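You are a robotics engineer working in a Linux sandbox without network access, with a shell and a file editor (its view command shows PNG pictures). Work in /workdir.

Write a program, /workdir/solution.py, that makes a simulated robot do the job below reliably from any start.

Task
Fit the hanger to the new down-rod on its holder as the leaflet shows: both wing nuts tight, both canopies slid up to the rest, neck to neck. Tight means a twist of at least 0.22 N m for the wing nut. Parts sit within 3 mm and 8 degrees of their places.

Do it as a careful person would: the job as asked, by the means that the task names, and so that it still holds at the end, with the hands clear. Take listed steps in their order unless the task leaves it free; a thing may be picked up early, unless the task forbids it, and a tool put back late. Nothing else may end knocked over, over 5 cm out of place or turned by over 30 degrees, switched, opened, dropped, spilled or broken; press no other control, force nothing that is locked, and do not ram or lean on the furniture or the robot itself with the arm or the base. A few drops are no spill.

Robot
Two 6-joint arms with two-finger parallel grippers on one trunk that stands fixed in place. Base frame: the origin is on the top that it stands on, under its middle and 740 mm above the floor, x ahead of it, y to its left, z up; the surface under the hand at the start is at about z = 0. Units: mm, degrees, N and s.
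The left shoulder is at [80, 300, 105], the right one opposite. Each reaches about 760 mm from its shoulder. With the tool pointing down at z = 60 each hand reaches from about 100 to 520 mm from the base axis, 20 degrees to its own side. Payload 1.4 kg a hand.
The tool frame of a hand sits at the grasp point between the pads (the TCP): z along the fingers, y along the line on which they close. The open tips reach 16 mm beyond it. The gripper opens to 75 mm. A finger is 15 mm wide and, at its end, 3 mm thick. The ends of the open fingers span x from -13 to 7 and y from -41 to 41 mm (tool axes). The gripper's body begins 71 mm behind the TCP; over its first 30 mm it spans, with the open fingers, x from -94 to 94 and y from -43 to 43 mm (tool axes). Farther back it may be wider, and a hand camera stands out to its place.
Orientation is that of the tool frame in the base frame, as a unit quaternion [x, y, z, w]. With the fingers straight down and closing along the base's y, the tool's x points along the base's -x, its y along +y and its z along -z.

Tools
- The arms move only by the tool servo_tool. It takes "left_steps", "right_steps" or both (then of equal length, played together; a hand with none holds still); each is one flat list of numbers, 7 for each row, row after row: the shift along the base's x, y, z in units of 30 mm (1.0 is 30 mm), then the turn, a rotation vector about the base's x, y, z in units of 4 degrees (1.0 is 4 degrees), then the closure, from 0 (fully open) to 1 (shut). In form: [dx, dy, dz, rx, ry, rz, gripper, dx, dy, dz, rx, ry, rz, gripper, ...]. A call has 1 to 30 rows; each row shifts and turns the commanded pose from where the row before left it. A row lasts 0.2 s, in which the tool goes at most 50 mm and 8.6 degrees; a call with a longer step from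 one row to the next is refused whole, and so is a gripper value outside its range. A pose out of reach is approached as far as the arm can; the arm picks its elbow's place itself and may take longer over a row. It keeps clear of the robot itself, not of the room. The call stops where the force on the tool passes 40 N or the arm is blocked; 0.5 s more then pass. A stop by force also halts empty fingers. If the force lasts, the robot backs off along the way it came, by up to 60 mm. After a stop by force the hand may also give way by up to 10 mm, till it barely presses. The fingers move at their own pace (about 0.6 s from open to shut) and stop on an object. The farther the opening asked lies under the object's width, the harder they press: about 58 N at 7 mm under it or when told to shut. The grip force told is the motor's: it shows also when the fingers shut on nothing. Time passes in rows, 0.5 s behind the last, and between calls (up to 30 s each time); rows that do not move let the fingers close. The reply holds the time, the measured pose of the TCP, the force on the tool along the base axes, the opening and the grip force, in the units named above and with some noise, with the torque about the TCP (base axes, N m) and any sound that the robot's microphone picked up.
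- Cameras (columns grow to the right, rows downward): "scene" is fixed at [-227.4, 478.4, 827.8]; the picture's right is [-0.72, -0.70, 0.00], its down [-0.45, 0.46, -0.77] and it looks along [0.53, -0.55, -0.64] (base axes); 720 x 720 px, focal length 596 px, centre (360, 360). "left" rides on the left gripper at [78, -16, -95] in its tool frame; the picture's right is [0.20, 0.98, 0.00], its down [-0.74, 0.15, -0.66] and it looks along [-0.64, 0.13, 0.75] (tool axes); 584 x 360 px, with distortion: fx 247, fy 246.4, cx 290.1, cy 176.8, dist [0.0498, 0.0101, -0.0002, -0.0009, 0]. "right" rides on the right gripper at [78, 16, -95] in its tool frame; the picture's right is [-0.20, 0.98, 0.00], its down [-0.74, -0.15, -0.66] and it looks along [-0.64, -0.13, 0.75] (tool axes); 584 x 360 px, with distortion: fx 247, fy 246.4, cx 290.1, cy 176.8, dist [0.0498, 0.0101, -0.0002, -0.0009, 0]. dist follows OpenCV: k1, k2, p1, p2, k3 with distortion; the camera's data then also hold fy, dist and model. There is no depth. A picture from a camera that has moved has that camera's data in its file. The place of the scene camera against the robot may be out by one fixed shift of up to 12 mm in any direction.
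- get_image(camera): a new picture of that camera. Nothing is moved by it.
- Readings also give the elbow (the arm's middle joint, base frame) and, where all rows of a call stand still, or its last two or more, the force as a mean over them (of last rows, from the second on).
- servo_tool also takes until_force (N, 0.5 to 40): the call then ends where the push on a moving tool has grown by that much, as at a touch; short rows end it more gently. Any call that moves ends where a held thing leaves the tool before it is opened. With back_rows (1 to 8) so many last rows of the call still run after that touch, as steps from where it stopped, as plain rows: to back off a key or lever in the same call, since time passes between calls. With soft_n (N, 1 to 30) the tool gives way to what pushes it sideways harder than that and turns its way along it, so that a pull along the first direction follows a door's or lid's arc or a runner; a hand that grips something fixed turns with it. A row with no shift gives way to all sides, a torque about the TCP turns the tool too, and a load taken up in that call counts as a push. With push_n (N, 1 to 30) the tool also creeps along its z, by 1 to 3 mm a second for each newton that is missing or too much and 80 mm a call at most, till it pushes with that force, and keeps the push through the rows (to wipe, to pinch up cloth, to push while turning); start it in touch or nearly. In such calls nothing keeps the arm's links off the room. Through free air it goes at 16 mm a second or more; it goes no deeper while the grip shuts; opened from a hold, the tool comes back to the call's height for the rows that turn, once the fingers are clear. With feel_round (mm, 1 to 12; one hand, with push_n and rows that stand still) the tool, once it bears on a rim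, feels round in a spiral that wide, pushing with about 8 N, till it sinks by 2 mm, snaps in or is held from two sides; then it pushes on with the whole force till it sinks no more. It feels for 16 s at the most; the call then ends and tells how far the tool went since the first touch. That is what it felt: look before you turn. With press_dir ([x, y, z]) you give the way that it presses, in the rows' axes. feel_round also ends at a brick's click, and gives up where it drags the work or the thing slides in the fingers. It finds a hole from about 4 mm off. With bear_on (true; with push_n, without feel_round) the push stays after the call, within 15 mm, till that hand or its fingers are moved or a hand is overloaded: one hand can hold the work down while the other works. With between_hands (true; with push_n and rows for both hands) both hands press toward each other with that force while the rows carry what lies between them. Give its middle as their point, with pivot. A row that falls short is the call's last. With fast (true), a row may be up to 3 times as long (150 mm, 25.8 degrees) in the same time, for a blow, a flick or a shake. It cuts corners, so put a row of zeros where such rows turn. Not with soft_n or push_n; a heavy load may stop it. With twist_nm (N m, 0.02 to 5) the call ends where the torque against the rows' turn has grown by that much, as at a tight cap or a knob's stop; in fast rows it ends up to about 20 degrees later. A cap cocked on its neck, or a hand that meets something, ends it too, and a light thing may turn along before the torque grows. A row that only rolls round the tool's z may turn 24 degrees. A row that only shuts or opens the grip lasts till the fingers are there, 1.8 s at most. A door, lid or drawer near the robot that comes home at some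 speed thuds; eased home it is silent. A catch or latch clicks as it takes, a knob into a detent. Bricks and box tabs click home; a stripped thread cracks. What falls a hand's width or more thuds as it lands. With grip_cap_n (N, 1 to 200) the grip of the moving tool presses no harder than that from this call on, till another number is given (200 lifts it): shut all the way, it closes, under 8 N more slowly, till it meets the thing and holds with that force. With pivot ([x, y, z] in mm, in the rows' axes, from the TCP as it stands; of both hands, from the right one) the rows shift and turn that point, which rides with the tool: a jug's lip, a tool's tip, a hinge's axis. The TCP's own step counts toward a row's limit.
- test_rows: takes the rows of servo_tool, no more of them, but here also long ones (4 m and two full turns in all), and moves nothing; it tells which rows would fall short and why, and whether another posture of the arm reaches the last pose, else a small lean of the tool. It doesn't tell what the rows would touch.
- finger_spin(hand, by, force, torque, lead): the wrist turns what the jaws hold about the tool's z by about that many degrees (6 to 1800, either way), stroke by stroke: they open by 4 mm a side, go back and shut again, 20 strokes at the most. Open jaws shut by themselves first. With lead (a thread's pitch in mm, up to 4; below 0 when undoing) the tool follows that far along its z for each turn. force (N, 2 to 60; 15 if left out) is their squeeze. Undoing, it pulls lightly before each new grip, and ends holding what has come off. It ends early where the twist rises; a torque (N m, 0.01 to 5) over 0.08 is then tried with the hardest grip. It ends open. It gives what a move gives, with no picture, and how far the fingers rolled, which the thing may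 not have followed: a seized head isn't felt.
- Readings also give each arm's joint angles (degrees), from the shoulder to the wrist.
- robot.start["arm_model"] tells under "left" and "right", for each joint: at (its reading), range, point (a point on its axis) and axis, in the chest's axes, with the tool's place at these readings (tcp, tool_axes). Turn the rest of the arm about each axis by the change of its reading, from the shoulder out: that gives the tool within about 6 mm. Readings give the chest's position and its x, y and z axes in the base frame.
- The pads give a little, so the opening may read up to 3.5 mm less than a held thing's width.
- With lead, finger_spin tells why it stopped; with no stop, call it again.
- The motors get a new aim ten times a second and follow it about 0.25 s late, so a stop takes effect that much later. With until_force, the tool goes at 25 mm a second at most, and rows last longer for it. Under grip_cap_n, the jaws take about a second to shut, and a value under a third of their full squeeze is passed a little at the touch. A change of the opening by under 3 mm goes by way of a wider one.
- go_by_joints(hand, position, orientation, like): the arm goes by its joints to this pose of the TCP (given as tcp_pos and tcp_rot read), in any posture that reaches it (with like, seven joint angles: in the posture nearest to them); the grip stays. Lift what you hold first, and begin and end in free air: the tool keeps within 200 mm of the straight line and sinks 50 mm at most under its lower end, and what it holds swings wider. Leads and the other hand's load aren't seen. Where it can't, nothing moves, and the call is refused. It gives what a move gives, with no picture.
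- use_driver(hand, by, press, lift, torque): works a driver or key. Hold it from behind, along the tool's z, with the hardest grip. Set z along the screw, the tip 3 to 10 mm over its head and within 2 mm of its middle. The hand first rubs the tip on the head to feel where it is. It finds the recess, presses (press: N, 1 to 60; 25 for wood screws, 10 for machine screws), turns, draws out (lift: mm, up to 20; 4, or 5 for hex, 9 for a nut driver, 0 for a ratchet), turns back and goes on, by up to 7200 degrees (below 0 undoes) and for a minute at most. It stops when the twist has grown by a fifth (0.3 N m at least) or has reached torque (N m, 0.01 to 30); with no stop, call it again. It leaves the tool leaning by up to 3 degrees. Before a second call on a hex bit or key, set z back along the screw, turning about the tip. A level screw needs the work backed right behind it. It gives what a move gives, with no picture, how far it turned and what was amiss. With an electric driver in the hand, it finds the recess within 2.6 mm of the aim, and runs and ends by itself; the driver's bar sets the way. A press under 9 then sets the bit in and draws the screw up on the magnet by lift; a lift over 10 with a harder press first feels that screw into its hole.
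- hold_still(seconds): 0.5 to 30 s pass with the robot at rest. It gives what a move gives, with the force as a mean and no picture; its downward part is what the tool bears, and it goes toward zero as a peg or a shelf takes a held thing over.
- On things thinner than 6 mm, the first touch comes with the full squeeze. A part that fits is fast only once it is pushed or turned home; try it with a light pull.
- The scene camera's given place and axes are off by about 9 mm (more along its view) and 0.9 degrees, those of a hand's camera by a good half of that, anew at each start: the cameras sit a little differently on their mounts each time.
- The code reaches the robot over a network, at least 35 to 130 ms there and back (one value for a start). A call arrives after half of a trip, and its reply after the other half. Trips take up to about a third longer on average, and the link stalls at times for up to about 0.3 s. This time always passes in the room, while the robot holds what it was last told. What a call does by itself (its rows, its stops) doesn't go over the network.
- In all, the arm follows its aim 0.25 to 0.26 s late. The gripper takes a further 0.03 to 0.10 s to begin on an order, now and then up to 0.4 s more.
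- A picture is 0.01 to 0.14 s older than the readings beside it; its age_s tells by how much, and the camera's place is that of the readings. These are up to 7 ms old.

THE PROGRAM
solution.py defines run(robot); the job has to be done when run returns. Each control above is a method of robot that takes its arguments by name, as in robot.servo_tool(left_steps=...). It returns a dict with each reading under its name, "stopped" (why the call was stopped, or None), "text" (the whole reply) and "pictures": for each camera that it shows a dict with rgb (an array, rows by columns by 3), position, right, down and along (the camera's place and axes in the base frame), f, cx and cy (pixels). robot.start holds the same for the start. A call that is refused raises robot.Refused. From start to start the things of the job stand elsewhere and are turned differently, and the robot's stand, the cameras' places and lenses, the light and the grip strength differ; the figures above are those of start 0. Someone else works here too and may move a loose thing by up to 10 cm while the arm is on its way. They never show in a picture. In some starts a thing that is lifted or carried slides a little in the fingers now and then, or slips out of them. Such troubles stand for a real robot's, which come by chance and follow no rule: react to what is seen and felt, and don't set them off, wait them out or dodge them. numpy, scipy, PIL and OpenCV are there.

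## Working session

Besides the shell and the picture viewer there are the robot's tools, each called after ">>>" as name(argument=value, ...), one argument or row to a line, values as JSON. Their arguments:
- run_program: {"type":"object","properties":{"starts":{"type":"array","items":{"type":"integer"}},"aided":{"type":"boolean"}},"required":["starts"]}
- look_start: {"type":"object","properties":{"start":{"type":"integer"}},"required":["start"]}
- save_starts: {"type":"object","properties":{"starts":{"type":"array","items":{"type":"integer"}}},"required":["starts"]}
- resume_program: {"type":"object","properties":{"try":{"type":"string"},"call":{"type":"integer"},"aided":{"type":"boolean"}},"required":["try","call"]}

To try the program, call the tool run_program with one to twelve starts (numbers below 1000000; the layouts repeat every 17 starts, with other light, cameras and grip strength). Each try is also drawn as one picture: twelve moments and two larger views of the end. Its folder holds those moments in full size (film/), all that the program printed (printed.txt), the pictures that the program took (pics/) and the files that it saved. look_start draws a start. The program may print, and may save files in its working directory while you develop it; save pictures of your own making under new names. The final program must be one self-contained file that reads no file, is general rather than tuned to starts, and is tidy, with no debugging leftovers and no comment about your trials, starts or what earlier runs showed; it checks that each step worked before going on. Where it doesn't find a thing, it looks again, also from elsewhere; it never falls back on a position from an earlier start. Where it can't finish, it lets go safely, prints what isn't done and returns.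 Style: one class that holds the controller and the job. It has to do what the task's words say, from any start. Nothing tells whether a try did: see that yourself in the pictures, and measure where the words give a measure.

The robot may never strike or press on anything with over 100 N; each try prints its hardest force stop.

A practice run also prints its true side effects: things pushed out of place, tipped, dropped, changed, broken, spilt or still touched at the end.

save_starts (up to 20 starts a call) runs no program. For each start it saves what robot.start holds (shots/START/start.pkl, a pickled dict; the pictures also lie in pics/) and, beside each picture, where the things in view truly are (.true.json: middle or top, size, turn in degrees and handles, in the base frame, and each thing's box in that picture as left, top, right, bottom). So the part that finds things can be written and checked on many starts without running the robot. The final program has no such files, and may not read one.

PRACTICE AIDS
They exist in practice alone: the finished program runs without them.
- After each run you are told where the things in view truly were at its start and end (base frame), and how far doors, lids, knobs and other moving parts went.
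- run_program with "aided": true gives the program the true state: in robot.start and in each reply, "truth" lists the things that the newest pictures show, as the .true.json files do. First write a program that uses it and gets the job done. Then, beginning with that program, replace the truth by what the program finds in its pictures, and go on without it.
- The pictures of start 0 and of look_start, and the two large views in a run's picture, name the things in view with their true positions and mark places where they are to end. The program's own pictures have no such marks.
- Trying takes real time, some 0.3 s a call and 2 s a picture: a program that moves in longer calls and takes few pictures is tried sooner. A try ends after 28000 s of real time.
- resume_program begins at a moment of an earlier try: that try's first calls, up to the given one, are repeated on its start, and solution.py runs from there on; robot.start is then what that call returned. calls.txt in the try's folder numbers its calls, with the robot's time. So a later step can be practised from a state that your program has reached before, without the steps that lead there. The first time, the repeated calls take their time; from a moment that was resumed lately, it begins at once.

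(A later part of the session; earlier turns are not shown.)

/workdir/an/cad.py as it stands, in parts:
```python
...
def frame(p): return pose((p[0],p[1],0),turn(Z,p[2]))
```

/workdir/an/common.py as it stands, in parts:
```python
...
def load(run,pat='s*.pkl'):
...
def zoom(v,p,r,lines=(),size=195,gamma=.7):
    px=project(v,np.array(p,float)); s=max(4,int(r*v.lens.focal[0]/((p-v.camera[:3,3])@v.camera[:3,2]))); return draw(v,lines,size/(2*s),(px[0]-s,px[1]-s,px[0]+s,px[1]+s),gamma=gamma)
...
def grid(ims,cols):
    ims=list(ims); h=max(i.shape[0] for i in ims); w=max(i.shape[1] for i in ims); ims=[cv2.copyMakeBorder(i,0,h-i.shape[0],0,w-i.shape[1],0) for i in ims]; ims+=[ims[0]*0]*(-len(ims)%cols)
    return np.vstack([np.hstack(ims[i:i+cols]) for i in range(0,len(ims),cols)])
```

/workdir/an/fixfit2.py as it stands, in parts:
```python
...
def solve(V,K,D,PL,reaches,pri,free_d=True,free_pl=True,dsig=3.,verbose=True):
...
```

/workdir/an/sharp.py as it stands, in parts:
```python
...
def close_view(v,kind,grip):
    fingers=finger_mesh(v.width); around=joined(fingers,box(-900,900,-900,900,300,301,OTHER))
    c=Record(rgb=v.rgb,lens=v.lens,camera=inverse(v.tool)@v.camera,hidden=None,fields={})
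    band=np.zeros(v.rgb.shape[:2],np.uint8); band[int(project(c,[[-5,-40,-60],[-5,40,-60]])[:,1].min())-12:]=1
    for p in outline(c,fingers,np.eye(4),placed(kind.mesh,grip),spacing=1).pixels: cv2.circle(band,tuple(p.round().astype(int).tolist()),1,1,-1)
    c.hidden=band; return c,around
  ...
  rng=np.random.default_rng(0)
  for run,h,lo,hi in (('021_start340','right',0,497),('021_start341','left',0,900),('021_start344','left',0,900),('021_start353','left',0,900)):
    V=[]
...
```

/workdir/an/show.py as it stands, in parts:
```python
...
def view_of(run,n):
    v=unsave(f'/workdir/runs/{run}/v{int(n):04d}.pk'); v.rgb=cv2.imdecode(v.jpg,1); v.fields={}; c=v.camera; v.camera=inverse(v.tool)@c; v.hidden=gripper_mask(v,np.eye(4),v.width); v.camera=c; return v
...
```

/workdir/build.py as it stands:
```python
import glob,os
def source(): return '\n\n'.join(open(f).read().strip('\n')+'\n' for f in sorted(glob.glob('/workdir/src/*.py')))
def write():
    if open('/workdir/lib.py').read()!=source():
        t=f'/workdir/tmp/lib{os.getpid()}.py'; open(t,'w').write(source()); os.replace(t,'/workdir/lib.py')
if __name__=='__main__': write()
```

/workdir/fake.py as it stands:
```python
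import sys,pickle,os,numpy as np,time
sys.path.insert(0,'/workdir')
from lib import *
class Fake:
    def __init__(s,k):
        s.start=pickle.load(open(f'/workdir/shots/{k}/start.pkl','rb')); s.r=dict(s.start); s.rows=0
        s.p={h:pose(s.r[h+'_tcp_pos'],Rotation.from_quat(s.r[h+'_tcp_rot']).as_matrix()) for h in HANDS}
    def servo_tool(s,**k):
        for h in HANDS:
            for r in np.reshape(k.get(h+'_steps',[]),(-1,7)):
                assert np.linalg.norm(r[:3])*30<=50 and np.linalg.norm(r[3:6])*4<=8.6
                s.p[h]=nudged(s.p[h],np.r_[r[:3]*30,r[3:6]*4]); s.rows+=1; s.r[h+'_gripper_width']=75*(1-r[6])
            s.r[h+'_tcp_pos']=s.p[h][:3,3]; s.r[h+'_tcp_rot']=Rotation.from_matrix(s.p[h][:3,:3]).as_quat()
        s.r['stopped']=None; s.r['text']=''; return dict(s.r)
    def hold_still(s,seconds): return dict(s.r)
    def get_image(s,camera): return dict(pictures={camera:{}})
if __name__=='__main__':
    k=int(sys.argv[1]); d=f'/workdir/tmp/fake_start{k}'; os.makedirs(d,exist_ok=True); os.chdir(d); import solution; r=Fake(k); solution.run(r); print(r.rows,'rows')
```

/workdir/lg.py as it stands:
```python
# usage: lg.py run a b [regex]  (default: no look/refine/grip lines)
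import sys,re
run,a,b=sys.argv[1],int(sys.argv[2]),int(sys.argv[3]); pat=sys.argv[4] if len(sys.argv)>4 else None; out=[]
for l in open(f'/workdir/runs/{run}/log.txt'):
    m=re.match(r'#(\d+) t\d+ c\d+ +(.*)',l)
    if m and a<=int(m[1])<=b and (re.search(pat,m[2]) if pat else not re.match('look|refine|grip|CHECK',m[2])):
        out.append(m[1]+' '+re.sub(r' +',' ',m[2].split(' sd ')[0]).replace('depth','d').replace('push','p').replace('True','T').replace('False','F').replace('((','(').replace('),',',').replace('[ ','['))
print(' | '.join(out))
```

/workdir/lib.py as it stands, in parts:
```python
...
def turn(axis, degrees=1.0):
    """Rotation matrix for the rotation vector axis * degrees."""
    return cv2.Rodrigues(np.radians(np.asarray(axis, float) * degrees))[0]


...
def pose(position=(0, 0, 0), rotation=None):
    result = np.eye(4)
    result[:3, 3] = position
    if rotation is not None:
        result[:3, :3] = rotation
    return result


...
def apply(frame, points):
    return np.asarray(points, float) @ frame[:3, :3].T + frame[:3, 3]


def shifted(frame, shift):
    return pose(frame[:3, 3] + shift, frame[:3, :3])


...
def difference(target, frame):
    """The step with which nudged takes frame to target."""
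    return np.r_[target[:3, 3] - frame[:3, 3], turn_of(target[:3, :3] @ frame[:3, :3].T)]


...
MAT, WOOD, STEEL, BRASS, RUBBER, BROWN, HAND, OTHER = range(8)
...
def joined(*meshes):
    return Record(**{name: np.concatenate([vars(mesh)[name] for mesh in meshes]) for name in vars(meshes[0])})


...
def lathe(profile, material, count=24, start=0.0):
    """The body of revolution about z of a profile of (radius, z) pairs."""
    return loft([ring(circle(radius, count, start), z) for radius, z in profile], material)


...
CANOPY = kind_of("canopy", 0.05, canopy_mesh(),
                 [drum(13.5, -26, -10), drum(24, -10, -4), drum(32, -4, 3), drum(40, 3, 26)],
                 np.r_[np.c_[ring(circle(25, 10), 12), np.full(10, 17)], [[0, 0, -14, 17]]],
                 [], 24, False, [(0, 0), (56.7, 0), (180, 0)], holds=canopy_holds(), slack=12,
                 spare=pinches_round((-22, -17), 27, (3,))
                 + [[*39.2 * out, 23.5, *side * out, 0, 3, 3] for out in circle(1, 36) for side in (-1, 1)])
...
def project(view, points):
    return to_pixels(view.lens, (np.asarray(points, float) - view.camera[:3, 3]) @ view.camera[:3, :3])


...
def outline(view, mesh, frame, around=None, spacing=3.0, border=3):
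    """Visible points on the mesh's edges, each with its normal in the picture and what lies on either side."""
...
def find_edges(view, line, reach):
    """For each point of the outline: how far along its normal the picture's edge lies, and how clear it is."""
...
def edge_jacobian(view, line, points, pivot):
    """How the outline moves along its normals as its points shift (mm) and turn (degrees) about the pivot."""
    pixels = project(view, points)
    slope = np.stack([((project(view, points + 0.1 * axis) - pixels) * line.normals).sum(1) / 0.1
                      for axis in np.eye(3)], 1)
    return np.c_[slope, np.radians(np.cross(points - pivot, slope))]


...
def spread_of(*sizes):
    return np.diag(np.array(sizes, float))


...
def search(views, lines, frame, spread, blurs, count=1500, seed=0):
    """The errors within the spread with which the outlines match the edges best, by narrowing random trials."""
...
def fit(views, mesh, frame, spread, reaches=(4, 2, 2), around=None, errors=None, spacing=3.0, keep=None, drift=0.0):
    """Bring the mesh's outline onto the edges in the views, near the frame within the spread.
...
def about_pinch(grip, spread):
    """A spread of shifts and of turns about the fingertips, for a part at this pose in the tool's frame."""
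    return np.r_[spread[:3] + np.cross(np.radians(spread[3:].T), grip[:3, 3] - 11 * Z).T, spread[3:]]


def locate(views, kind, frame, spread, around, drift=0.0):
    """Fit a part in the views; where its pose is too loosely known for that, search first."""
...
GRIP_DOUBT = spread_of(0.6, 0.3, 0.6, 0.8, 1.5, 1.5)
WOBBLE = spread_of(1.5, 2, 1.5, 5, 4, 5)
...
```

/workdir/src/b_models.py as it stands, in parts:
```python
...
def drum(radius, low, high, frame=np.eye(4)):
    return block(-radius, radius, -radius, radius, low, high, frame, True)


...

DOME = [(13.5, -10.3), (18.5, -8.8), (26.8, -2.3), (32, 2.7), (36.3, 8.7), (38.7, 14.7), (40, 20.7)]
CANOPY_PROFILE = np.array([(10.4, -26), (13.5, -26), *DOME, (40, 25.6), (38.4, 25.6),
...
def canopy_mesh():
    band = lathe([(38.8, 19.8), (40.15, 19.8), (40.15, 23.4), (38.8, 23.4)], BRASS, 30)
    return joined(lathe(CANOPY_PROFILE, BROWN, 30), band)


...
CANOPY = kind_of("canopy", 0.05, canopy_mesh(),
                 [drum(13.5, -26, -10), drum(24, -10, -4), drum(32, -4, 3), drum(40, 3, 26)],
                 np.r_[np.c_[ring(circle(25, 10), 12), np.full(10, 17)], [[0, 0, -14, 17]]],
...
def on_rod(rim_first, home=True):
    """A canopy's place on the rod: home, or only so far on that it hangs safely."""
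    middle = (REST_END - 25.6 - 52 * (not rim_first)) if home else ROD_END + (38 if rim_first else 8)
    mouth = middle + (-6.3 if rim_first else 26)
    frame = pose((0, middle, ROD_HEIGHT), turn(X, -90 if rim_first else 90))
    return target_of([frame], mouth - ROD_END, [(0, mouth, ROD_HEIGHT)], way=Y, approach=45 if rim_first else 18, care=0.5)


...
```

View /workdir/tmp/a.png

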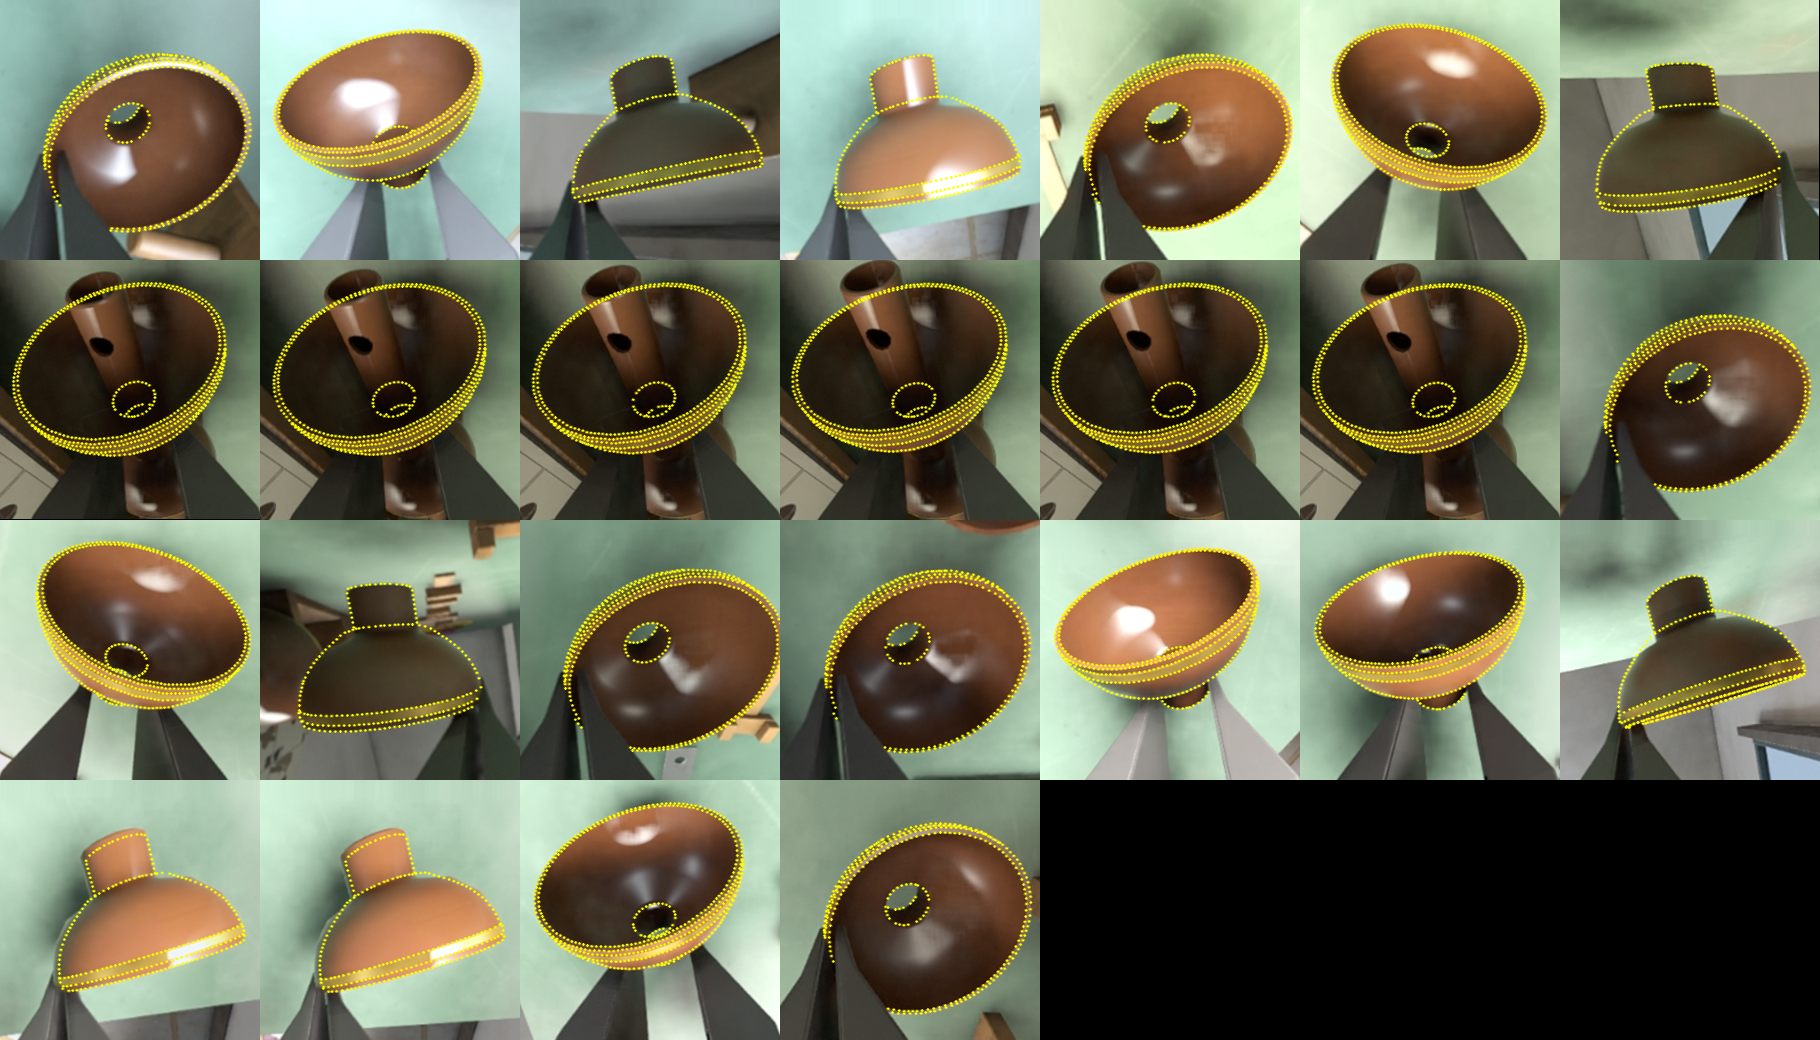

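```bash
cd /workdir/an; cat > t33.py <<'E'
from common import *
from probe import *
from show import view_of
from sharp import close_view
ims=[]
for run,n in (('021_start351',1184),('021_start351',1274),('021_start351',1077),('021_start344',1336),('021_start341',1188),('021_start340',1135)):
    v=view_of(run,n); old=v.load.grip
    L=[l for l in open(f'/workdir/runs/{run}/log.txt') if l.startswith(f'#{v.n} ') and ' grip ' in l][0]; d=np.array(re.search(r'\)\] \[(.*?)\]',L)[1].split(),float)
    g=pose(old[:3,3]-d[:3],turn(-d[3:])@old[:3,:3]); c,ar=close_view(v,CANOPY,g); sp=about_pinch(g,np.hypot(GRIP_DOUBT,WOBBLE)*1.2)
    line=outline(c,CANOPY.mesh,g,ar,spacing=4); F=[]
    for seed in range(8):
        e=search([c],[line],g,sp,(4,2,1,1),800,seed); f=fit([c],CANOPY.mesh,g,sp,(3,2,2),ar,e,2.7); F.append(f)
        print(n,seed,round(f.share,2),int(f.support),int(f.total),difference(f.frame,g))
    f=max(F,key=lambda f:f.support*f.share); c.hidden=None
    ims+=[zoom(c,f.frame[:3,3],55,L,size=450,gamma=.8) for L in ([],[outline(c,CANOPY.mesh,f.frame,ar,spacing=5)])]
cv2.imwrite('/workdir/tmp/a.png',grid(ims[:8],4))
E
python t33.py
```

```text
1184 0 0.72 223 312 [ 4.86 -5.43  1.87  2.25  0.45 -5.75]
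1184 1 0.72 226 315 [ 4.84 -5.41  1.95  2.45  0.51 -5.67]
1184 2 0.71 220 312 [ 4.87 -5.43  1.82  2.22  0.41 -5.76]
1184 3 0.71 220 312 [ 4.86 -5.43  1.83  2.22  0.42 -5.76]
1184 4 0.71 220 312 [ 4.87 -5.43  1.83  2.21  0.42 -5.76]
1184 5 0.72 225 315 [ 4.86 -5.43  1.85  2.19  0.44 -5.78]
1184 6 0.7 220 314 [ 4.86 -5.43  1.85  2.18  0.45 -5.78]
1184 7 0.71 223 315 [ 4.86 -5.42  1.9   2.34  0.5  -5.73]
1274 0 0.73 228 312 [ 3.62 -5.69  2.56  4.07  0.92 -5.46]
1274 1 0.72 225 313 [ 3.61 -5.66  2.61  4.2   0.94 -5.44]
1274 2 0.73 227 313 [ 3.61 -5.66  2.61  4.19  0.93 -5.44]
1274 3 0.73 228 313 [ 3.61 -5.67  2.59  4.16  0.92 -5.46]
1274 4 0.73 227 313 [ 3.62 -5.68  2.56  4.06  0.93 -5.47]
1274 5 0.73 228 312 [ 3.62 -5.69  2.56  4.03  0.92 -5.48]
1274 6 0.73 227 312 [ 3.61 -5.67  2.61  4.23  0.93 -5.41]
1274 7 0.73 226 312 [ 3.62 -5.69  2.54  4.02  0.91 -5.48]
1077 0 0.7 299 430 [ 0.6  -5.93  3.34  5.35 -0.93 -4.22]
1077 1 0.68 293 433 [ 0.59 -5.96  3.36  5.3  -0.93 -4.33]
1077 2 0.7 301 429 [-0.3  -5.03  4.85  7.62 -1.24 -2.63]
1077 3 0.7 295 422 [-0.29 -5.04  4.83  7.57 -1.21 -2.62]
1077 4 0.67 290 432 [ 0.59 -5.94  3.35  5.39 -0.96 -4.23]
1077 5 0.68 293 430 [ 0.6  -5.95  3.33  5.65 -0.96 -4.02]
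1077 6 0.71 304 429 [-0.31 -5.04  4.86  7.56 -1.23 -2.69]
1077 7 0.71 305 431 [-0.31 -5.04  4.86  7.62 -1.26 -2.63]
1336 0 0.66 186 281 [ 0.1   4.58  0.73 -2.23  0.76  3.59]
1336 1 0.67 188 281 [ 0.1   4.58  0.72 -2.18  0.76  3.61]
1336 2 0.67 188 281 [ 0.1   4.58  0.72 -2.23  0.75  3.57]
1336 3 0.67 187 281 [ 0.09  4.57  0.73 -2.15  0.75  3.64]
1336 4 0.66 186 280 [ 0.1   4.58  0.72 -2.2   0.76  3.59]
1336 5 0.67 187 279 [ 0.07  4.49  0.85 -2.49  0.84  3.52]
1336 6 0.67 185 277 [ 0.09  4.56  0.76 -2.21  0.78  3.6 ]
1336 7 0.67 187 280 [ 0.08  4.54  0.78 -2.39  0.77  3.54]
1188 0 0.67 198 298 [-0.56  3.72  0.71 -2.56 -0.09  2.08]
1188 1 0.67 200 298 [-0.55  3.74  0.64 -2.33 -0.16  2.21]
1188 2 0.68 201 298 [-0.6   3.77  0.79 -2.99 -0.08  1.84]
1188 3 0.67 200 298 [-0.55  3.73  0.7  -2.57 -0.1   2.09]
1188 4 0.67 199 298 [-0.56  3.71  0.73 -2.53 -0.06  2.09]
1188 5 0.67 199 298 [-0.56  3.73  0.67 -2.55 -0.13  2.08]
1188 6 0.67 199 298 [-0.54  3.73  0.65 -2.36 -0.14  2.19]
1188 7 0.67 199 299 [-0.56  3.75  0.66 -2.54 -0.15  2.09]
1135 0 0.76 229 301 [-1.27 -2.79  1.24  2.39  0.3  -0.21]
1135 1 0.76 229 302 [-1.27 -2.81  1.22  2.35  0.28 -0.25]
1135 2 0.76 229 302 [-1.28 -2.79  1.28  2.43  0.32 -0.18]
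1135 3 0.76 227 300 [-1.27 -2.79  1.26  2.42  0.32 -0.18]
1135 4 0.76 228 300 [-1.27 -2.79  1.25  2.42  0.31 -0.19]
1135 5 0.76 229 302 [-1.28 -2.8   1.25  2.4   0.3  -0.2 ]
1135 6 0.76 230 302 [-1.27 -2.79  1.26  2.41  0.31 -0.2 ]
1135 7 0.76 227 301 [-1.27 -2.8   1.26  2.42  0.31 -0.19]
```

View /workdir/tmp/a.png

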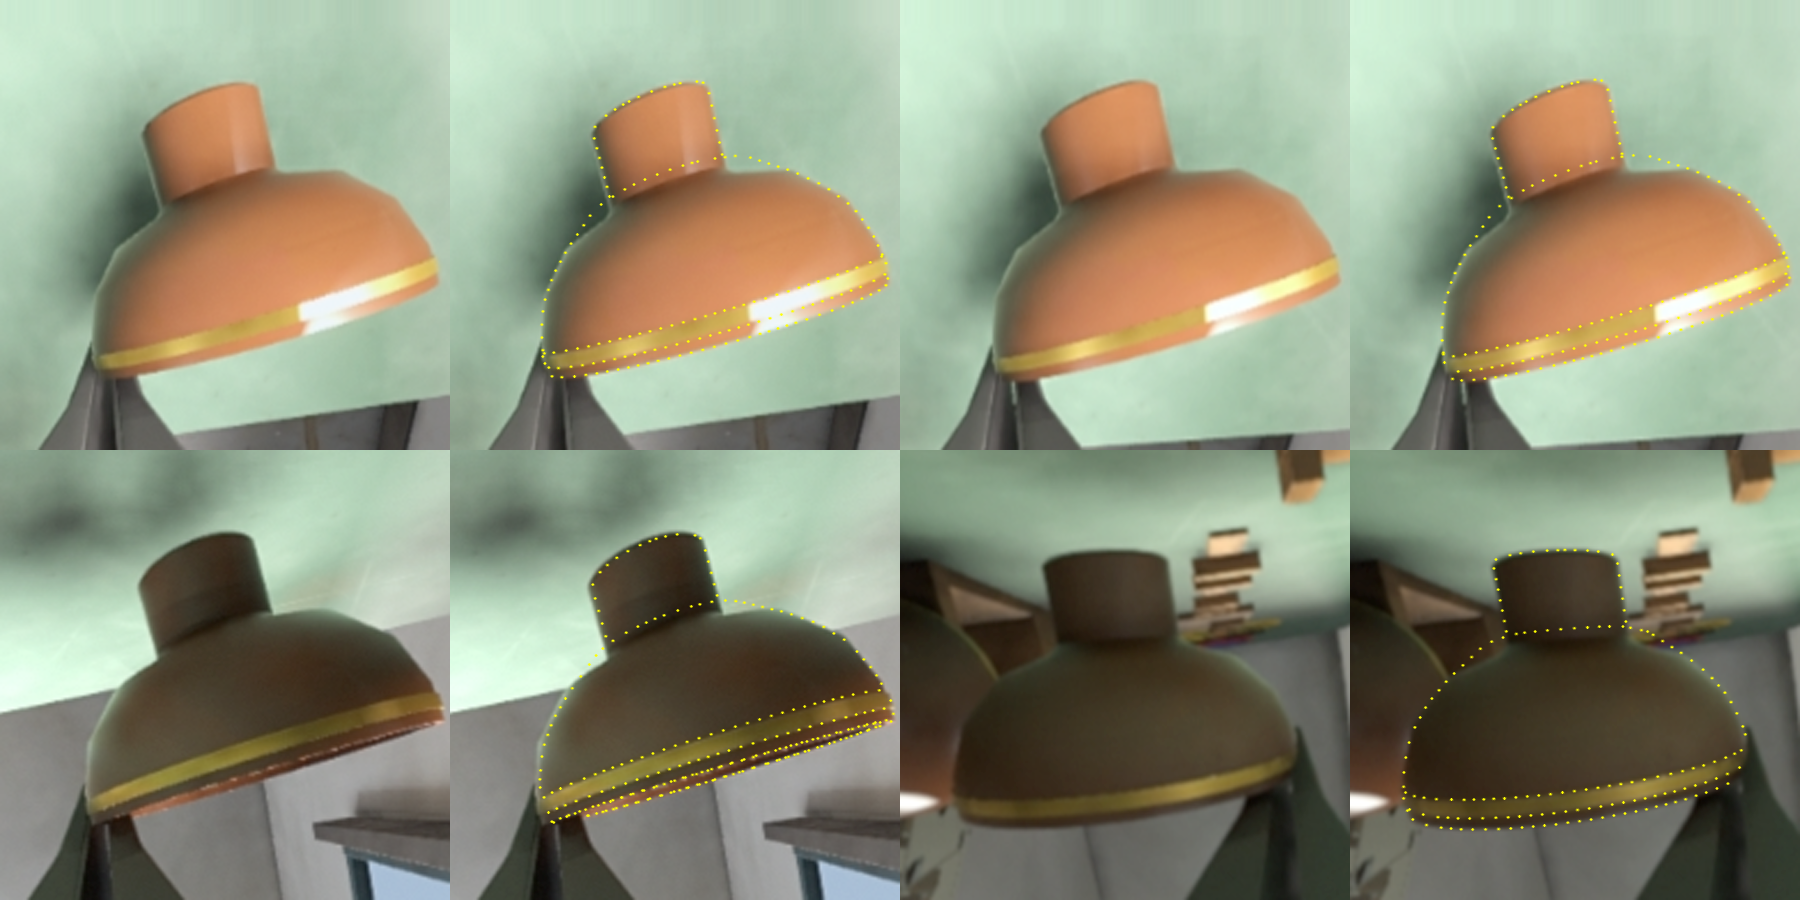

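```bash
cd /workdir/an; cat > t34.py <<'E'
from common import *
from probe import *
from show import view_of
from sharp import close_view
import lib
from scipy.optimize import least_squares
def mesh_of(p):
    n0,nr,z0,r1,z1,r2,z2,r3,z3,R,z4,top,b0,b1,ri=p
    dome=[(nr,z0),(r1,z1),(r2,z2),(r3,z3),(R,z4)]
    prof=[(10.4,n0),(nr,n0),*dome,(R,top),(ri,top),*[(r-1.6,z+1) for r,z in dome[:0:-1]],(10.4,z0+1.5),(10.4,n0),(nr,n0)]
    return joined(lathe(prof,BROWN,48),lathe([(38.8,b0),(R+.15,b0),(R+.15,b1),(38.8,b1)],BRASS,48))
p=np.array([-26,13.5,-8.5,27,-1.5,35,7,39,16,40,20,25.6,20.2,23.2,38.4])
V=[]
for run,ns in (('021_start351',(1184,1274,1077,1081,1097,899,999,1381,223)),('021_start344',(1336,1261,1245)),('021_start341',(1188,1112,1080)),('021_start340',(1135,1241,1098,328)),('021_start348',(536,)),('021_start353',(497,))):
  for n in ns:
    v=view_of(run,n); g=v.load.grip; c,ar=close_view(v,CANOPY,g); M=mesh_of(p); K=Record(mesh=M,radius=47)
    f=max((locate([c],K,shifted(g,[0,dy,0]),spread_of(4,3,4,4,4,4),ar) for dy in (-3,3)),key=lambda f:f.support); V.append([c,ar,f.frame,n])
for it in range(7):
    M=mesh_of(p); Ms=[mesh_of(p+.02*e) for e in np.eye(len(p))]; H=np.eye(len(p))*.3; b=np.zeros(len(p)); sh=[]
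    H[0,0]+=1e4; H[9,9]+=1e4
    for v in V:
        c,ar,fr,n=v; f=fit([c],M,fr,spread_of(2,2,2,2,2,2),(3,2),ar,spacing=2); v[2]=fr=f.frame; sh.append(f.share)
        L=outline(c,M,fr,ar,spacing=2); L.materials[:]=BROWN; off,cl=find_edges(c,L,4 if it<3 else 2); P=apply(fr,L.points); Jp=edge_jacobian(c,L,P,fr[:3,3])
        Jm=np.stack([((project(c,apply(fr,m.edges[L.edge,0]+L.share[:,None]*(m.edges[L.edge,1]-m.edges[L.edge,0])))-L.pixels)*L.normals).sum(1)/.02 for m in Ms],1)
        w=cl*L.weight/(1+(off/(2 if it<3 else .8))**2)**2; A=(Jp.T*w)@Jp+1e-2*np.eye(6); Jr=Jm-Jp@np.linalg.solve(A,(Jp.T*w)@Jm); H+=(Jr.T*w)@Jr; b+=Jr.T@(w*off)
    p=p+np.linalg.solve(H,b); print(np.round(np.mean(sh),3),p)
print(np.round(sh,2)); ims=[]
for c,ar,fr,n in [V[k] for k in (0,2,9,15,5,7,11,13)]:
    c.hidden=None; ims+=[zoom(c,fr[:3,3],55,[outline(c,mesh_of(p),fr,ar,spacing=5)],size=450,gamma=.8)]
cv2.imwrite('/workdir/tmp/a.png',grid(ims,4))
E
python t34.py
```

```text
0.772 [-26.    13.68  -8.24  27.35  -1.76  35.18   6.57  38.95  16.14  40.    20.16  25.73  20.19  23.29  38.35]
0.806 [-26.    13.7   -8.23  27.53  -1.84  35.15   6.24  39.1   16.58  40.    20.35  25.64  20.09  23.19  38.34]
0.805 [-26.    13.7   -8.24  27.58  -1.89  35.17   6.16  39.18  16.78  40.    20.38  25.56  20.02  23.12  38.34]
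0.807 [-26.    13.71  -8.33  27.6   -1.91  35.2    6.15  39.23  16.85  40.    20.47  25.5   19.98  23.07  38.34]
0.805 [-26.    13.71  -8.37  27.59  -1.95  35.21   6.14  39.29  17.    40.    20.64  25.49  19.96  23.06  38.34]
0.804 [-26.    13.72  -8.38  27.58  -1.97  35.22   6.13  39.29  17.    40.    21.1   25.49  19.96  23.06  38.34]
0.804 [-26.    13.72  -8.4   27.58  -1.98  35.22   6.14  39.35  17.19  40.    20.96  25.48  19.96  23.05  38.34]
[0.86 0.86 0.86 0.85 0.85 0.83 0.89 0.89 0.78 0.72 0.87 0.65 0.77 0.8  0.81 0.81 0.69 0.73 0.78 0.8  0.79]
```

View /workdir/tmp/a.png

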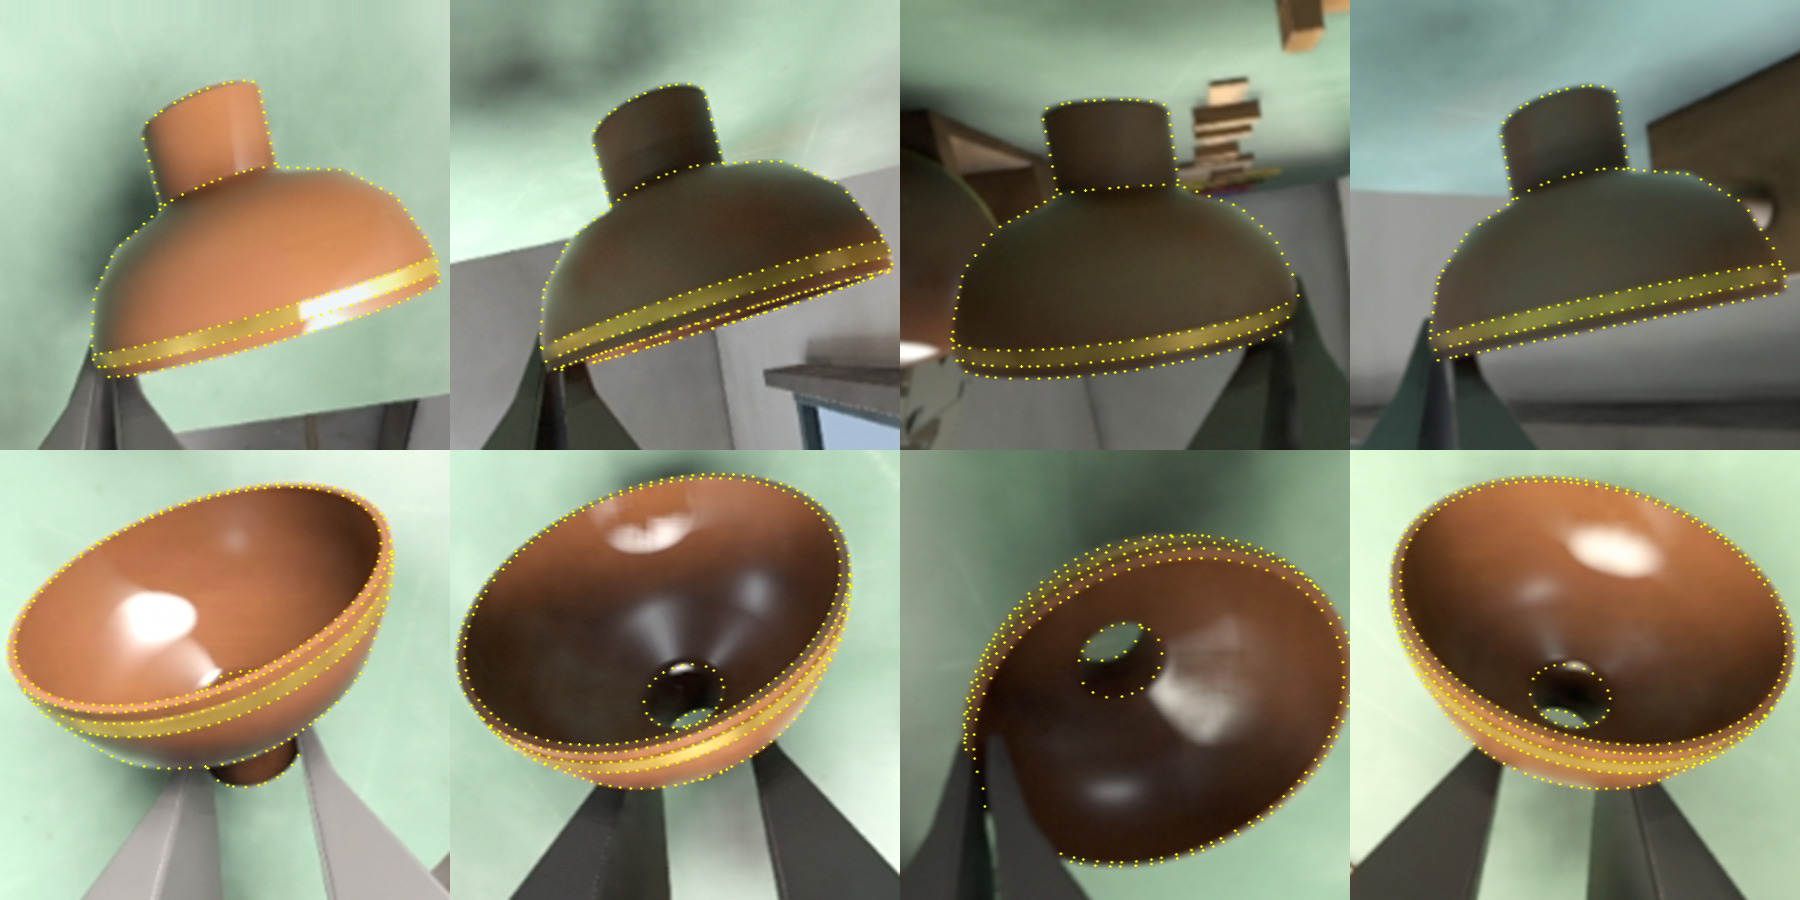

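```bash
cd /workdir && python - <<'E'
p='src/b_models.py'; s=open(p).read()
i=s.index('DOME = ['); j=s.index('TILTS =')
s=s[:i]+'''DOME = [(13.7, -8.4), (27.6, -2), (35.2, 6.1), (39.35, 17.2), (40, 21)]
CANOPY_PROFILE = np.array([(10.4, -26), (13.7, -26), *DOME, (40, 25.5), (38.35, 25.5),
                           *[(radius - 1.6, z + 1) for radius, z in DOME[:0:-1]], (10.4, -6.9), (10.4, -26), (13.7, -26)])
'''+s[j:]
s=s.replace("band = lathe([(38.8, 19.8), (40.15, 19.8), (40.15, 23.4), (38.8, 23.4)], BRASS, 30)","band = lathe([(38.8, 20), (40.15, 20), (40.15, 23.05), (38.8, 23.05)], BRASS, 36)").replace("lathe(CANOPY_PROFILE, BROWN, 30), band","lathe(CANOPY_PROFILE, BROWN, 36), band")
s=s.replace("mouth = middle + (-6.3 if rim_first else 26)","mouth = middle + (-6.9 if rim_first else 26)")
s=s.replace("[drum(13.5, -26, -10), drum(24, -10, -4), drum(32, -4, 3), drum(40, 3, 26)]","[drum(13.7, -26, -8), drum(24, -8, -3.5), drum(32, -3.5, 3), drum(40, 3, 26)]")
open(p,'w').write(s)
E
python - <<'E'
import json,glob
d=json.load(open('/workdir/start0/pics/000_scene.json')); print({k:(v if len(str(v))<200 else '...') for k,v in d.items()})
f=sorted(glob.glob('/workdir/shots/0/pics/*scene*.true.json'))[0]; d=json.load(open(f)); print([k for k in d]); 
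seen=set()
for t in d['things']:
    if t['name'] not in seen: seen.add(t['name']); print({k:v for k,v in t.items() if k!='box'})
E
ls runs/021_start344 | grep -v '\.pk$'; cd an; python t32.py | grep -v ' 2[67]\.[0-9] \['
```

```text
{'position': [-227.4, 478.4, 827.8], 'right': [-0.7185, -0.6956, 0.0], 'down': [-0.447, 0.4617, -0.7662], 'along': [0.5329, -0.5505, -0.6426], 'f': 596.2, 'cx': 360.0, 'cy': 360.0, 'age_s': 0.077}
['time_s', 'things']
{'name': 'hanger bolt', 'centre': [467.0, 48.0, 21.0], 'size': [13.0, 15.0, 42.0], 'yaw': 70.0, 'tilt': 0, 'foot_top_z': [0.0, 42.0]}
{'name': 'hanger strap', 'centre': [315.0, 15.0, 14.0], 'size': [94.0, 26.0, 3.0], 'yaw': -77.0, 'tilt': 0, 'foot_top_z': [12.0, 15.0]}
{'name': 'new down-rod', 'centre': [251.0, -219.0, 9.0], 'size': [300.0, 19.0, 19.0], 'yaw': 81.0, 'tilt': 0, 'foot_top_z': [0.0, 19.0]}
{'name': 'brass bush', 'centre': [555.0, 98.0, 9.0], 'size': [13.0, 13.0, 19.0], 'yaw': 55.0, 'tilt': 0, 'foot_top_z': [0.0, 19.0]}
{'name': 'rubber reel', 'centre': [579.0, 330.0, 9.0], 'size': [40.0, 40.0, 18.0], 'yaw': -83.0, 'tilt': 0, 'foot_top_z': [0.0, 18.0]}
{'name': 'wide washer', 'centre': [428.0, 187.0, 9.0], 'size': [24.0, 24.0, 2.0], 'yaw': -98.0, 'tilt': 0, 'foot_top_z': [8.0, 10.0]}
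{'name': 'new canopy', 'centre': [438.0, -401.0, 26.0], 'size': [52.0, 80.0, 80.0], 'yaw': 11.0, 'tilt': 90, 'foot_top_z': [0.0, 52.0]}
{'name': 'wing nut', 'centre': [209.0, 141.0, 9.0], 'size': [39.0, 15.0, 18.0], 'yaw': -107.0, 'tilt': 0, 'foot_top_z': [0.0, 18.0]}
{'name': 'yellow plug', 'centre': [399.0, 342.0, 7.0], 'size': [14.0, 13.0, 53.0], 'yaw': -90.0, 'tilt': 90, 'foot_top_z': [0.0, 13.0]}
{'name': 'yellow test lead', 'centre': [287.0, 400.0, 3.0], 'corners': [[375.0, 458.0, 7.0], [234.0, 435.0, 2.0], [231.0, 369.0, 2.0], [375.0, 342.0, 7.0]], 'top_z': 7.0}
{'name': 'hanger leaflet', 'centre': [606.0, -150.0, 214.0], 'size': [420.0, 165.0, 279.0], 'yaw': -90.0, 'tilt': 0, 'foot_top_z': [74.0, 353.0]}
{'name': 'black plug', 'centre': [399.0, 517.0, 7.0], 'size': [14.0, 13.0, 53.0], 'yaw': -90.0, 'tilt': 90, 'foot_top_z': [0.0, 13.0]}
calls.txt
film
film.png
log.txt
pics
printed.txt
sag.txt
solution.py
texts.txt
truth.json
340 328 5.5 [(0.79, 193)] [ 0.88 -4.12  1.58  3.11  0.83  0.02] vs old [ 2.32 -3.44 -5.9 ] 0.6
340 1135 4.4 [(0.8, 292)] [-1.22 -2.96  0.63  0.98  0.01 -1.29] vs old [ 1.08 -1.17 -3.52] 0.5
340 1241 3.3 [(0.69, 310), (0.69, 310)] [ 1.08 -3.28  1.83  0.92  0.27 -1.6 ] vs old [-0.17 -0.08 -0.27] 0.9
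341 1080 5.0 [(0.81, 203)] [ 1.69 -4.22  2.01  3.46  0.45  0.03] vs old [ 3.96 -3.73 -6.62] 0.5
341 1188 5.3 [(0.77, 292)] [-0.5   4.28 -0.39 -1.44 -1.16  2.6 ] vs old [ 1.13  2.39 -5.  ] 0.4
344 1245 3.9 [(0.66, 199), (0.65, 198)] [ 4.5  -4.18  3.27  3.74  0.51 -0.02] vs old [ 0.78 -0.98 -1.67] 1.2
344 1336 3.0 [(0.72, 275), (0.72, 275)] [ 0.05  4.62  0.5  -2.    0.6   3.58] vs old [ 2.41  4.29 -7.83] 0.8
348 536 4.6 [(0.79, 334)] [ 0.76 -4.36  1.64  2.93  0.27  0.02] vs old [ 0.06 -0.18 -0.35] 0.6
351 223 4.4 [(0.78, 198)] [ 0.24 -4.22  2.16  4.52 -0.62  0.02] vs old [ 0.27 -0.4  -0.69] 0.5
351 1077 3.7 [(0.86, 411)] [ 0.59 -5.83  3.11  3.94 -0.7  -5.27] vs old [-1.66 -5.87 -1.33] 0.6
351 1184 2.5 [(0.86, 308)] [ 4.76 -5.48  1.45  3.15 -0.09 -5.43] vs old [  7.17  -4.5  -11.55] 0.3
351 1274 3.0 [(0.86, 301)] [ 3.53 -5.79  2.08  3.43  0.46 -6.  ] vs old [  6.03  -5.01 -12.37] 0.4
353 497 3.9 [(0.8, 217)] [-0.78 -5.52  2.65  5.97  0.99  0.85] vs old [ 1.56 -4.86 -5.53] 0.5
```

```bash
cd /workdir && for r in runs/021_start* runs/019_start* runs/018_start*; do grep -A6 ' home ' $r/log.txt | grep refine | grep -v 'refine bolt' | awk '{printf "%s:%s/%s ", substr($5,1,4), $7, $8}'; echo; done; grep -h 'twist' runs/021_start344/log.txt | awk '{printf "%s,%s ", $5,$6}' | cut -c1-1500
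```

```text
stra:0.62/171 bush:0.71/49 rod:0.52/77 reel:0.78/142 stra:0.65/179 wash:0.87/19 wash:0.4/50 cano:0.52/136 cano:0.66/154 
stra:0.86/208 bush:0.51/41 rod:0.83/83 reel:0.91/107 stra:0.89/178 wash:0.48/13 wash:0.43/21 cano:0.44/173 cano:0.52/142 cano:0.64/222 cano:0.63/215 cano:0.62/203 cano:0.59/199 cano:0.63/209 cano:0.61/191 cano:0.59/210 cano:0.65/194 cano:0.63/205 cano:0.63/188 cano:0.62/203 cano:0.62/192 
stra:0.9/192 bush:0.67/47 rod:0.76/73 reel:0.46/125 stra:0.83/167 wash:0.8/21 wash:0.59/18 cano:0.52/167 cano:0.49/133 
stra:0.96/195 bush:0.79/40 rod:0.69/85 reel:0.79/133 stra:0.9/202 wash:0.8/16 wash:0.81/12 
stra:0.86/204 bush:0.58/38 rod:0.65/97 reel:0.78/145 stra:0.79/228 wash:0.78/18 wash:0.62/19 cano:0.63/133 
stra:0.88/147 bush:0.8/41 rod:0.87/118 reel:0.72/118 
stra:0.86/181 bush:0.85/54 rod:0.82/126 
stra:0.87/224 bush:0.7/57 rod:0.63/129 reel:0.88/116 stra:0.77/160 


stra:0.94/173 bush:0.67/38 rod:0.79/9 reel:0.84/126 stra:0.97/186 wash:0.99/19 wash:1.0/15 



stra:0.94/215 bush:0.9/56 rod:0.94/142 reel:0.87/121 stra:0.84/224 wash:0.88/17 
37.24,0.21 36.41,0.23 35.78,0.19 35.09,0.21 34.39,0.18 33.75,0.25 32.79,0.2 32.23,0.23 31.27,0.26 30.5,0.26 29.97,0.22 28.98,0.17 28.32,0.21 27.53,0.24 27.02,0.23 26.06,0.2 25.44,0.24 24.75,0.27 24.15,0.22 23.57,0.27 22.88,0.23 22.16,0.24 21.57,0.2 20.84,0.25 20.15,0.21 19.41,0.24 18.74,0.21 18.05,0.23 17.42,0.22 16.61,0.21 15.97,0.18 15.11,0.17 14.37,0.2 13.71,0.16 12.86,0.16 11.75,0.18 10.76,0.17 9.71,0.13 8.28,0.19 7.15,0.11 5.87,0.1 4.33,0.08 2.86,0.11 105.74,0.1 105.64,0.1 105.37,0.12 105.37,0.15 105.37,0.11 105.35,0.09 105.36,0.14 105.24,0.12 105.25,0.11 105.25,0.13 105.14,0.1 105.1,0.12 105.0,0.12 104.87,0.14 104.92,0.12 104.89,0.09 104.79,0.14 104.85,0.1 104.67,0.12 104.73,0.13 104.72,0.1 104.69,0.08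 104.73,0.16 104.55,0.15 104.62,0.14 104.6,0.12 104.39,0.1 104.43,0.15 104.45,0.15 104.38,0.11 104.31,0.1 104.31,0.14 104.31,0.13 104.31,0.14 104.31,0.12 104.2,0.11 104.29,0.13 104.29,0.13 104.19,0.14 104.19,0.1 104.19,0.1 104.2,0.15 104.1,0.11 104.1,0.11 104.1,0.08 101.85,0.12 101.83,0.0 101.86,0.05 101.83,0.01 101.79,-0.04 101.79,0.0 101.79,-0.01 101.79,-0.04 101.79,-0.01 101.79,-0.02 101.79,-0.04 101.79,-0.01 101.79,0.01 101.79,0.0 101.79,-0.03 101.79,-0.02 101.79,-0.07 101.79,0.0 101.79,-0.03 101.79,-0.05 101.79,-0.04 101.79,-0.05 101.79,-0.01 101.79,-0.06 101.79,-0.05 101.79,-0.01 101.79,-0.03 101.79,0.01 101.79,-0.03 101.79,-0.04 101.79,-0.03 101.79,-0.01 101.79,-0.02 101.79,-0.03 101.79,-0.04 101.79,0.0 101.79,-0.01 101.79,-0.01 101.79,0.01 101.79,-0.07 101.79,-0.03
```

```bash
cd /workdir && python lg.py 021_start341 370 400 '.' | cut -c1-2500; echo; for r in 340 341 344 348 351 353; do python - <<E
import re
L=[(int(m[1]),int(m[2]),int(m[3]),m[4]) for m in (re.match(r'#(\d+) t(\d+) c(\d+) CHECKPOINT (.*)',l) for l in open('runs/021_start$r/log.txt')) if m]
print($r,' '.join(f"{x[3].split()[-1][:4]}:{x[1]}/{x[2]}" for i,x in enumerate(L) if i==0 or L[i-1][3]!=x[3]))
E
done
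```

```text
370 p 2.5 d -0.4 off 3.97 | 372 look l 1 0.78 308 0.68 | 372 grip T [(0.57, 165, (0.66, 166)] [1.38 -0.96 -3.22 -0.01 3.54 -0.82] | 372 refine bolt F 0.0 0 [0. 0. 0. 0. 0. 0.] [0.17 0. 55.52] | 372 refine bolt F 0.35 5 [-0.05 -0.03 -0. 0.04 -0.08 -0. ] [0.14 -64.31 55.52] | 374 look l 1 0.75 352 0.7 | 374 grip T [(0.67, 173)] [0.2 0.02 -0.41 -0.14 0.39 0.28] | 375 p 2.5 d -4.01 off 5.18 | 377 look l 1 0.76 345 0.73 | 377 grip T [(0.52, 117, (0.57, 121)] [-0.08 -0.28 0.12 -0.26 1.35 -0.47] | 377 refine bolt F 0.0 0 [0. 0. 0. 0. 0. 0.] [0.17 0. 55.52] | 377 refine bolt F 0.68 1 [0.02 -0.02 -0. 0.03 0.04 0. ] [0.14 -64.31 55.52] | 379 look l 1 0.78 337 0.64 | 379 grip T [(0.67, 139)] [0.15 0.32 0.51 0.38 -0.31 0.51] | 380 p 2.5 d -4.03 off 5.82 | 382 look l 1 0.77 330 0.71 | 382 grip T [(0.55, 121, (0.57, 116)] [0.11 -0.49 -1.11 -0.73 1.03 -0.55] | 382 refine bolt F 0.0 0 [0. 0. 0. 0. 0. 0.] [0.17 0. 55.52] | 382 refine bolt F 0.63 3 [0.11 0.03 -0. -0.05 0.19 0. ] [0.14 -64.31 55.52] | 384 look l 1 0.77 339 0.65 | 384 grip T [(0.77, 168)] [-1.13 0.9 2.44 0.93 -3.72 1.61] | 385 p 2.5 d -2.06 off 1.95 | 386 TROUBLE Trouble the strap does not go onto its place | 386 CHECKPOINT the upper strap | 388 look l 1 0.8 321 0.75 | 388 grip T [(0.65, 142)] [1.16 -0.72 -1.96 -0.19 2.35 -0.82] | 389 TROUBLE Trouble there is no room to put the strap down | 389 CHECKPOINT the upper strap | 391 look l 1 0.77 301 0.56 | 391 grip T [(0.5, 148, (0.55, 163)] [-0.57 0.43 1.36 -0.18 -0.38 0.25] | 395 look l 1 0.56 123 1.89 | 395 grip T [(0.68, 129)] [-0.1 0.28 0.02 0.16 0.42 0.72] | 399 look l 1 0.6 140 1.56 | 399 refine strap T 0.63 201 [4.02 0.63 -0.06 -0.5 0.76 0.22] [-256.01 -199.67 1.27] | 399 PLAN strap left 0.66 14.5 F 26.0 [0. 0. 1.] [0. -32. 63.5] 0

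340 bolt:482/172 bolt:537/177 stra:576/186 bush:686/208 rod:738/212 reel:848/226 stra:899/230 wash:944/237 wash:1027/250 nut:1190/295 nut:1843/433 cano:2225/468 cano:2288/475
341 bolt:294/104 bolt:350/125 stra:383/133 bush:450/140 rod:493/145 reel:541/152 stra:604/157 wash:841/186 wash:880/192 nut:984/213 nut:1451/238 cano:1883/287 cano:2099/346
344 bolt:276/82 bolt:365/99 stra:426/113 bush:508/122 rod:561/128 reel:614/133 stra:669/151 wash:808/185 wash:880/195 nut:934/201 nut:1660/236 cano:2053/272 cano:2223/317
348 bolt:276/94 bolt:330/101 stra:366/105 bush:826/153 rod:896/163 reel:1054/197 stra:1109/203 wash:1170/210 wash:1212/216 nut:1255/220 nut:1644/244
351 bolt:286/93 bolt:328/98 stra:371/103 bush:409/109 rod:456/114 reel:564/133 stra:616/138 wash:848/169 wash:884/174 nut:927/178 nut:1256/202 cano:1638/259 cano:1905/300
353 bolt:244/83 bolt:584/124 stra:633/129 bush:757/143 rod:797/148 reel:888/162 stra:1121/188
```

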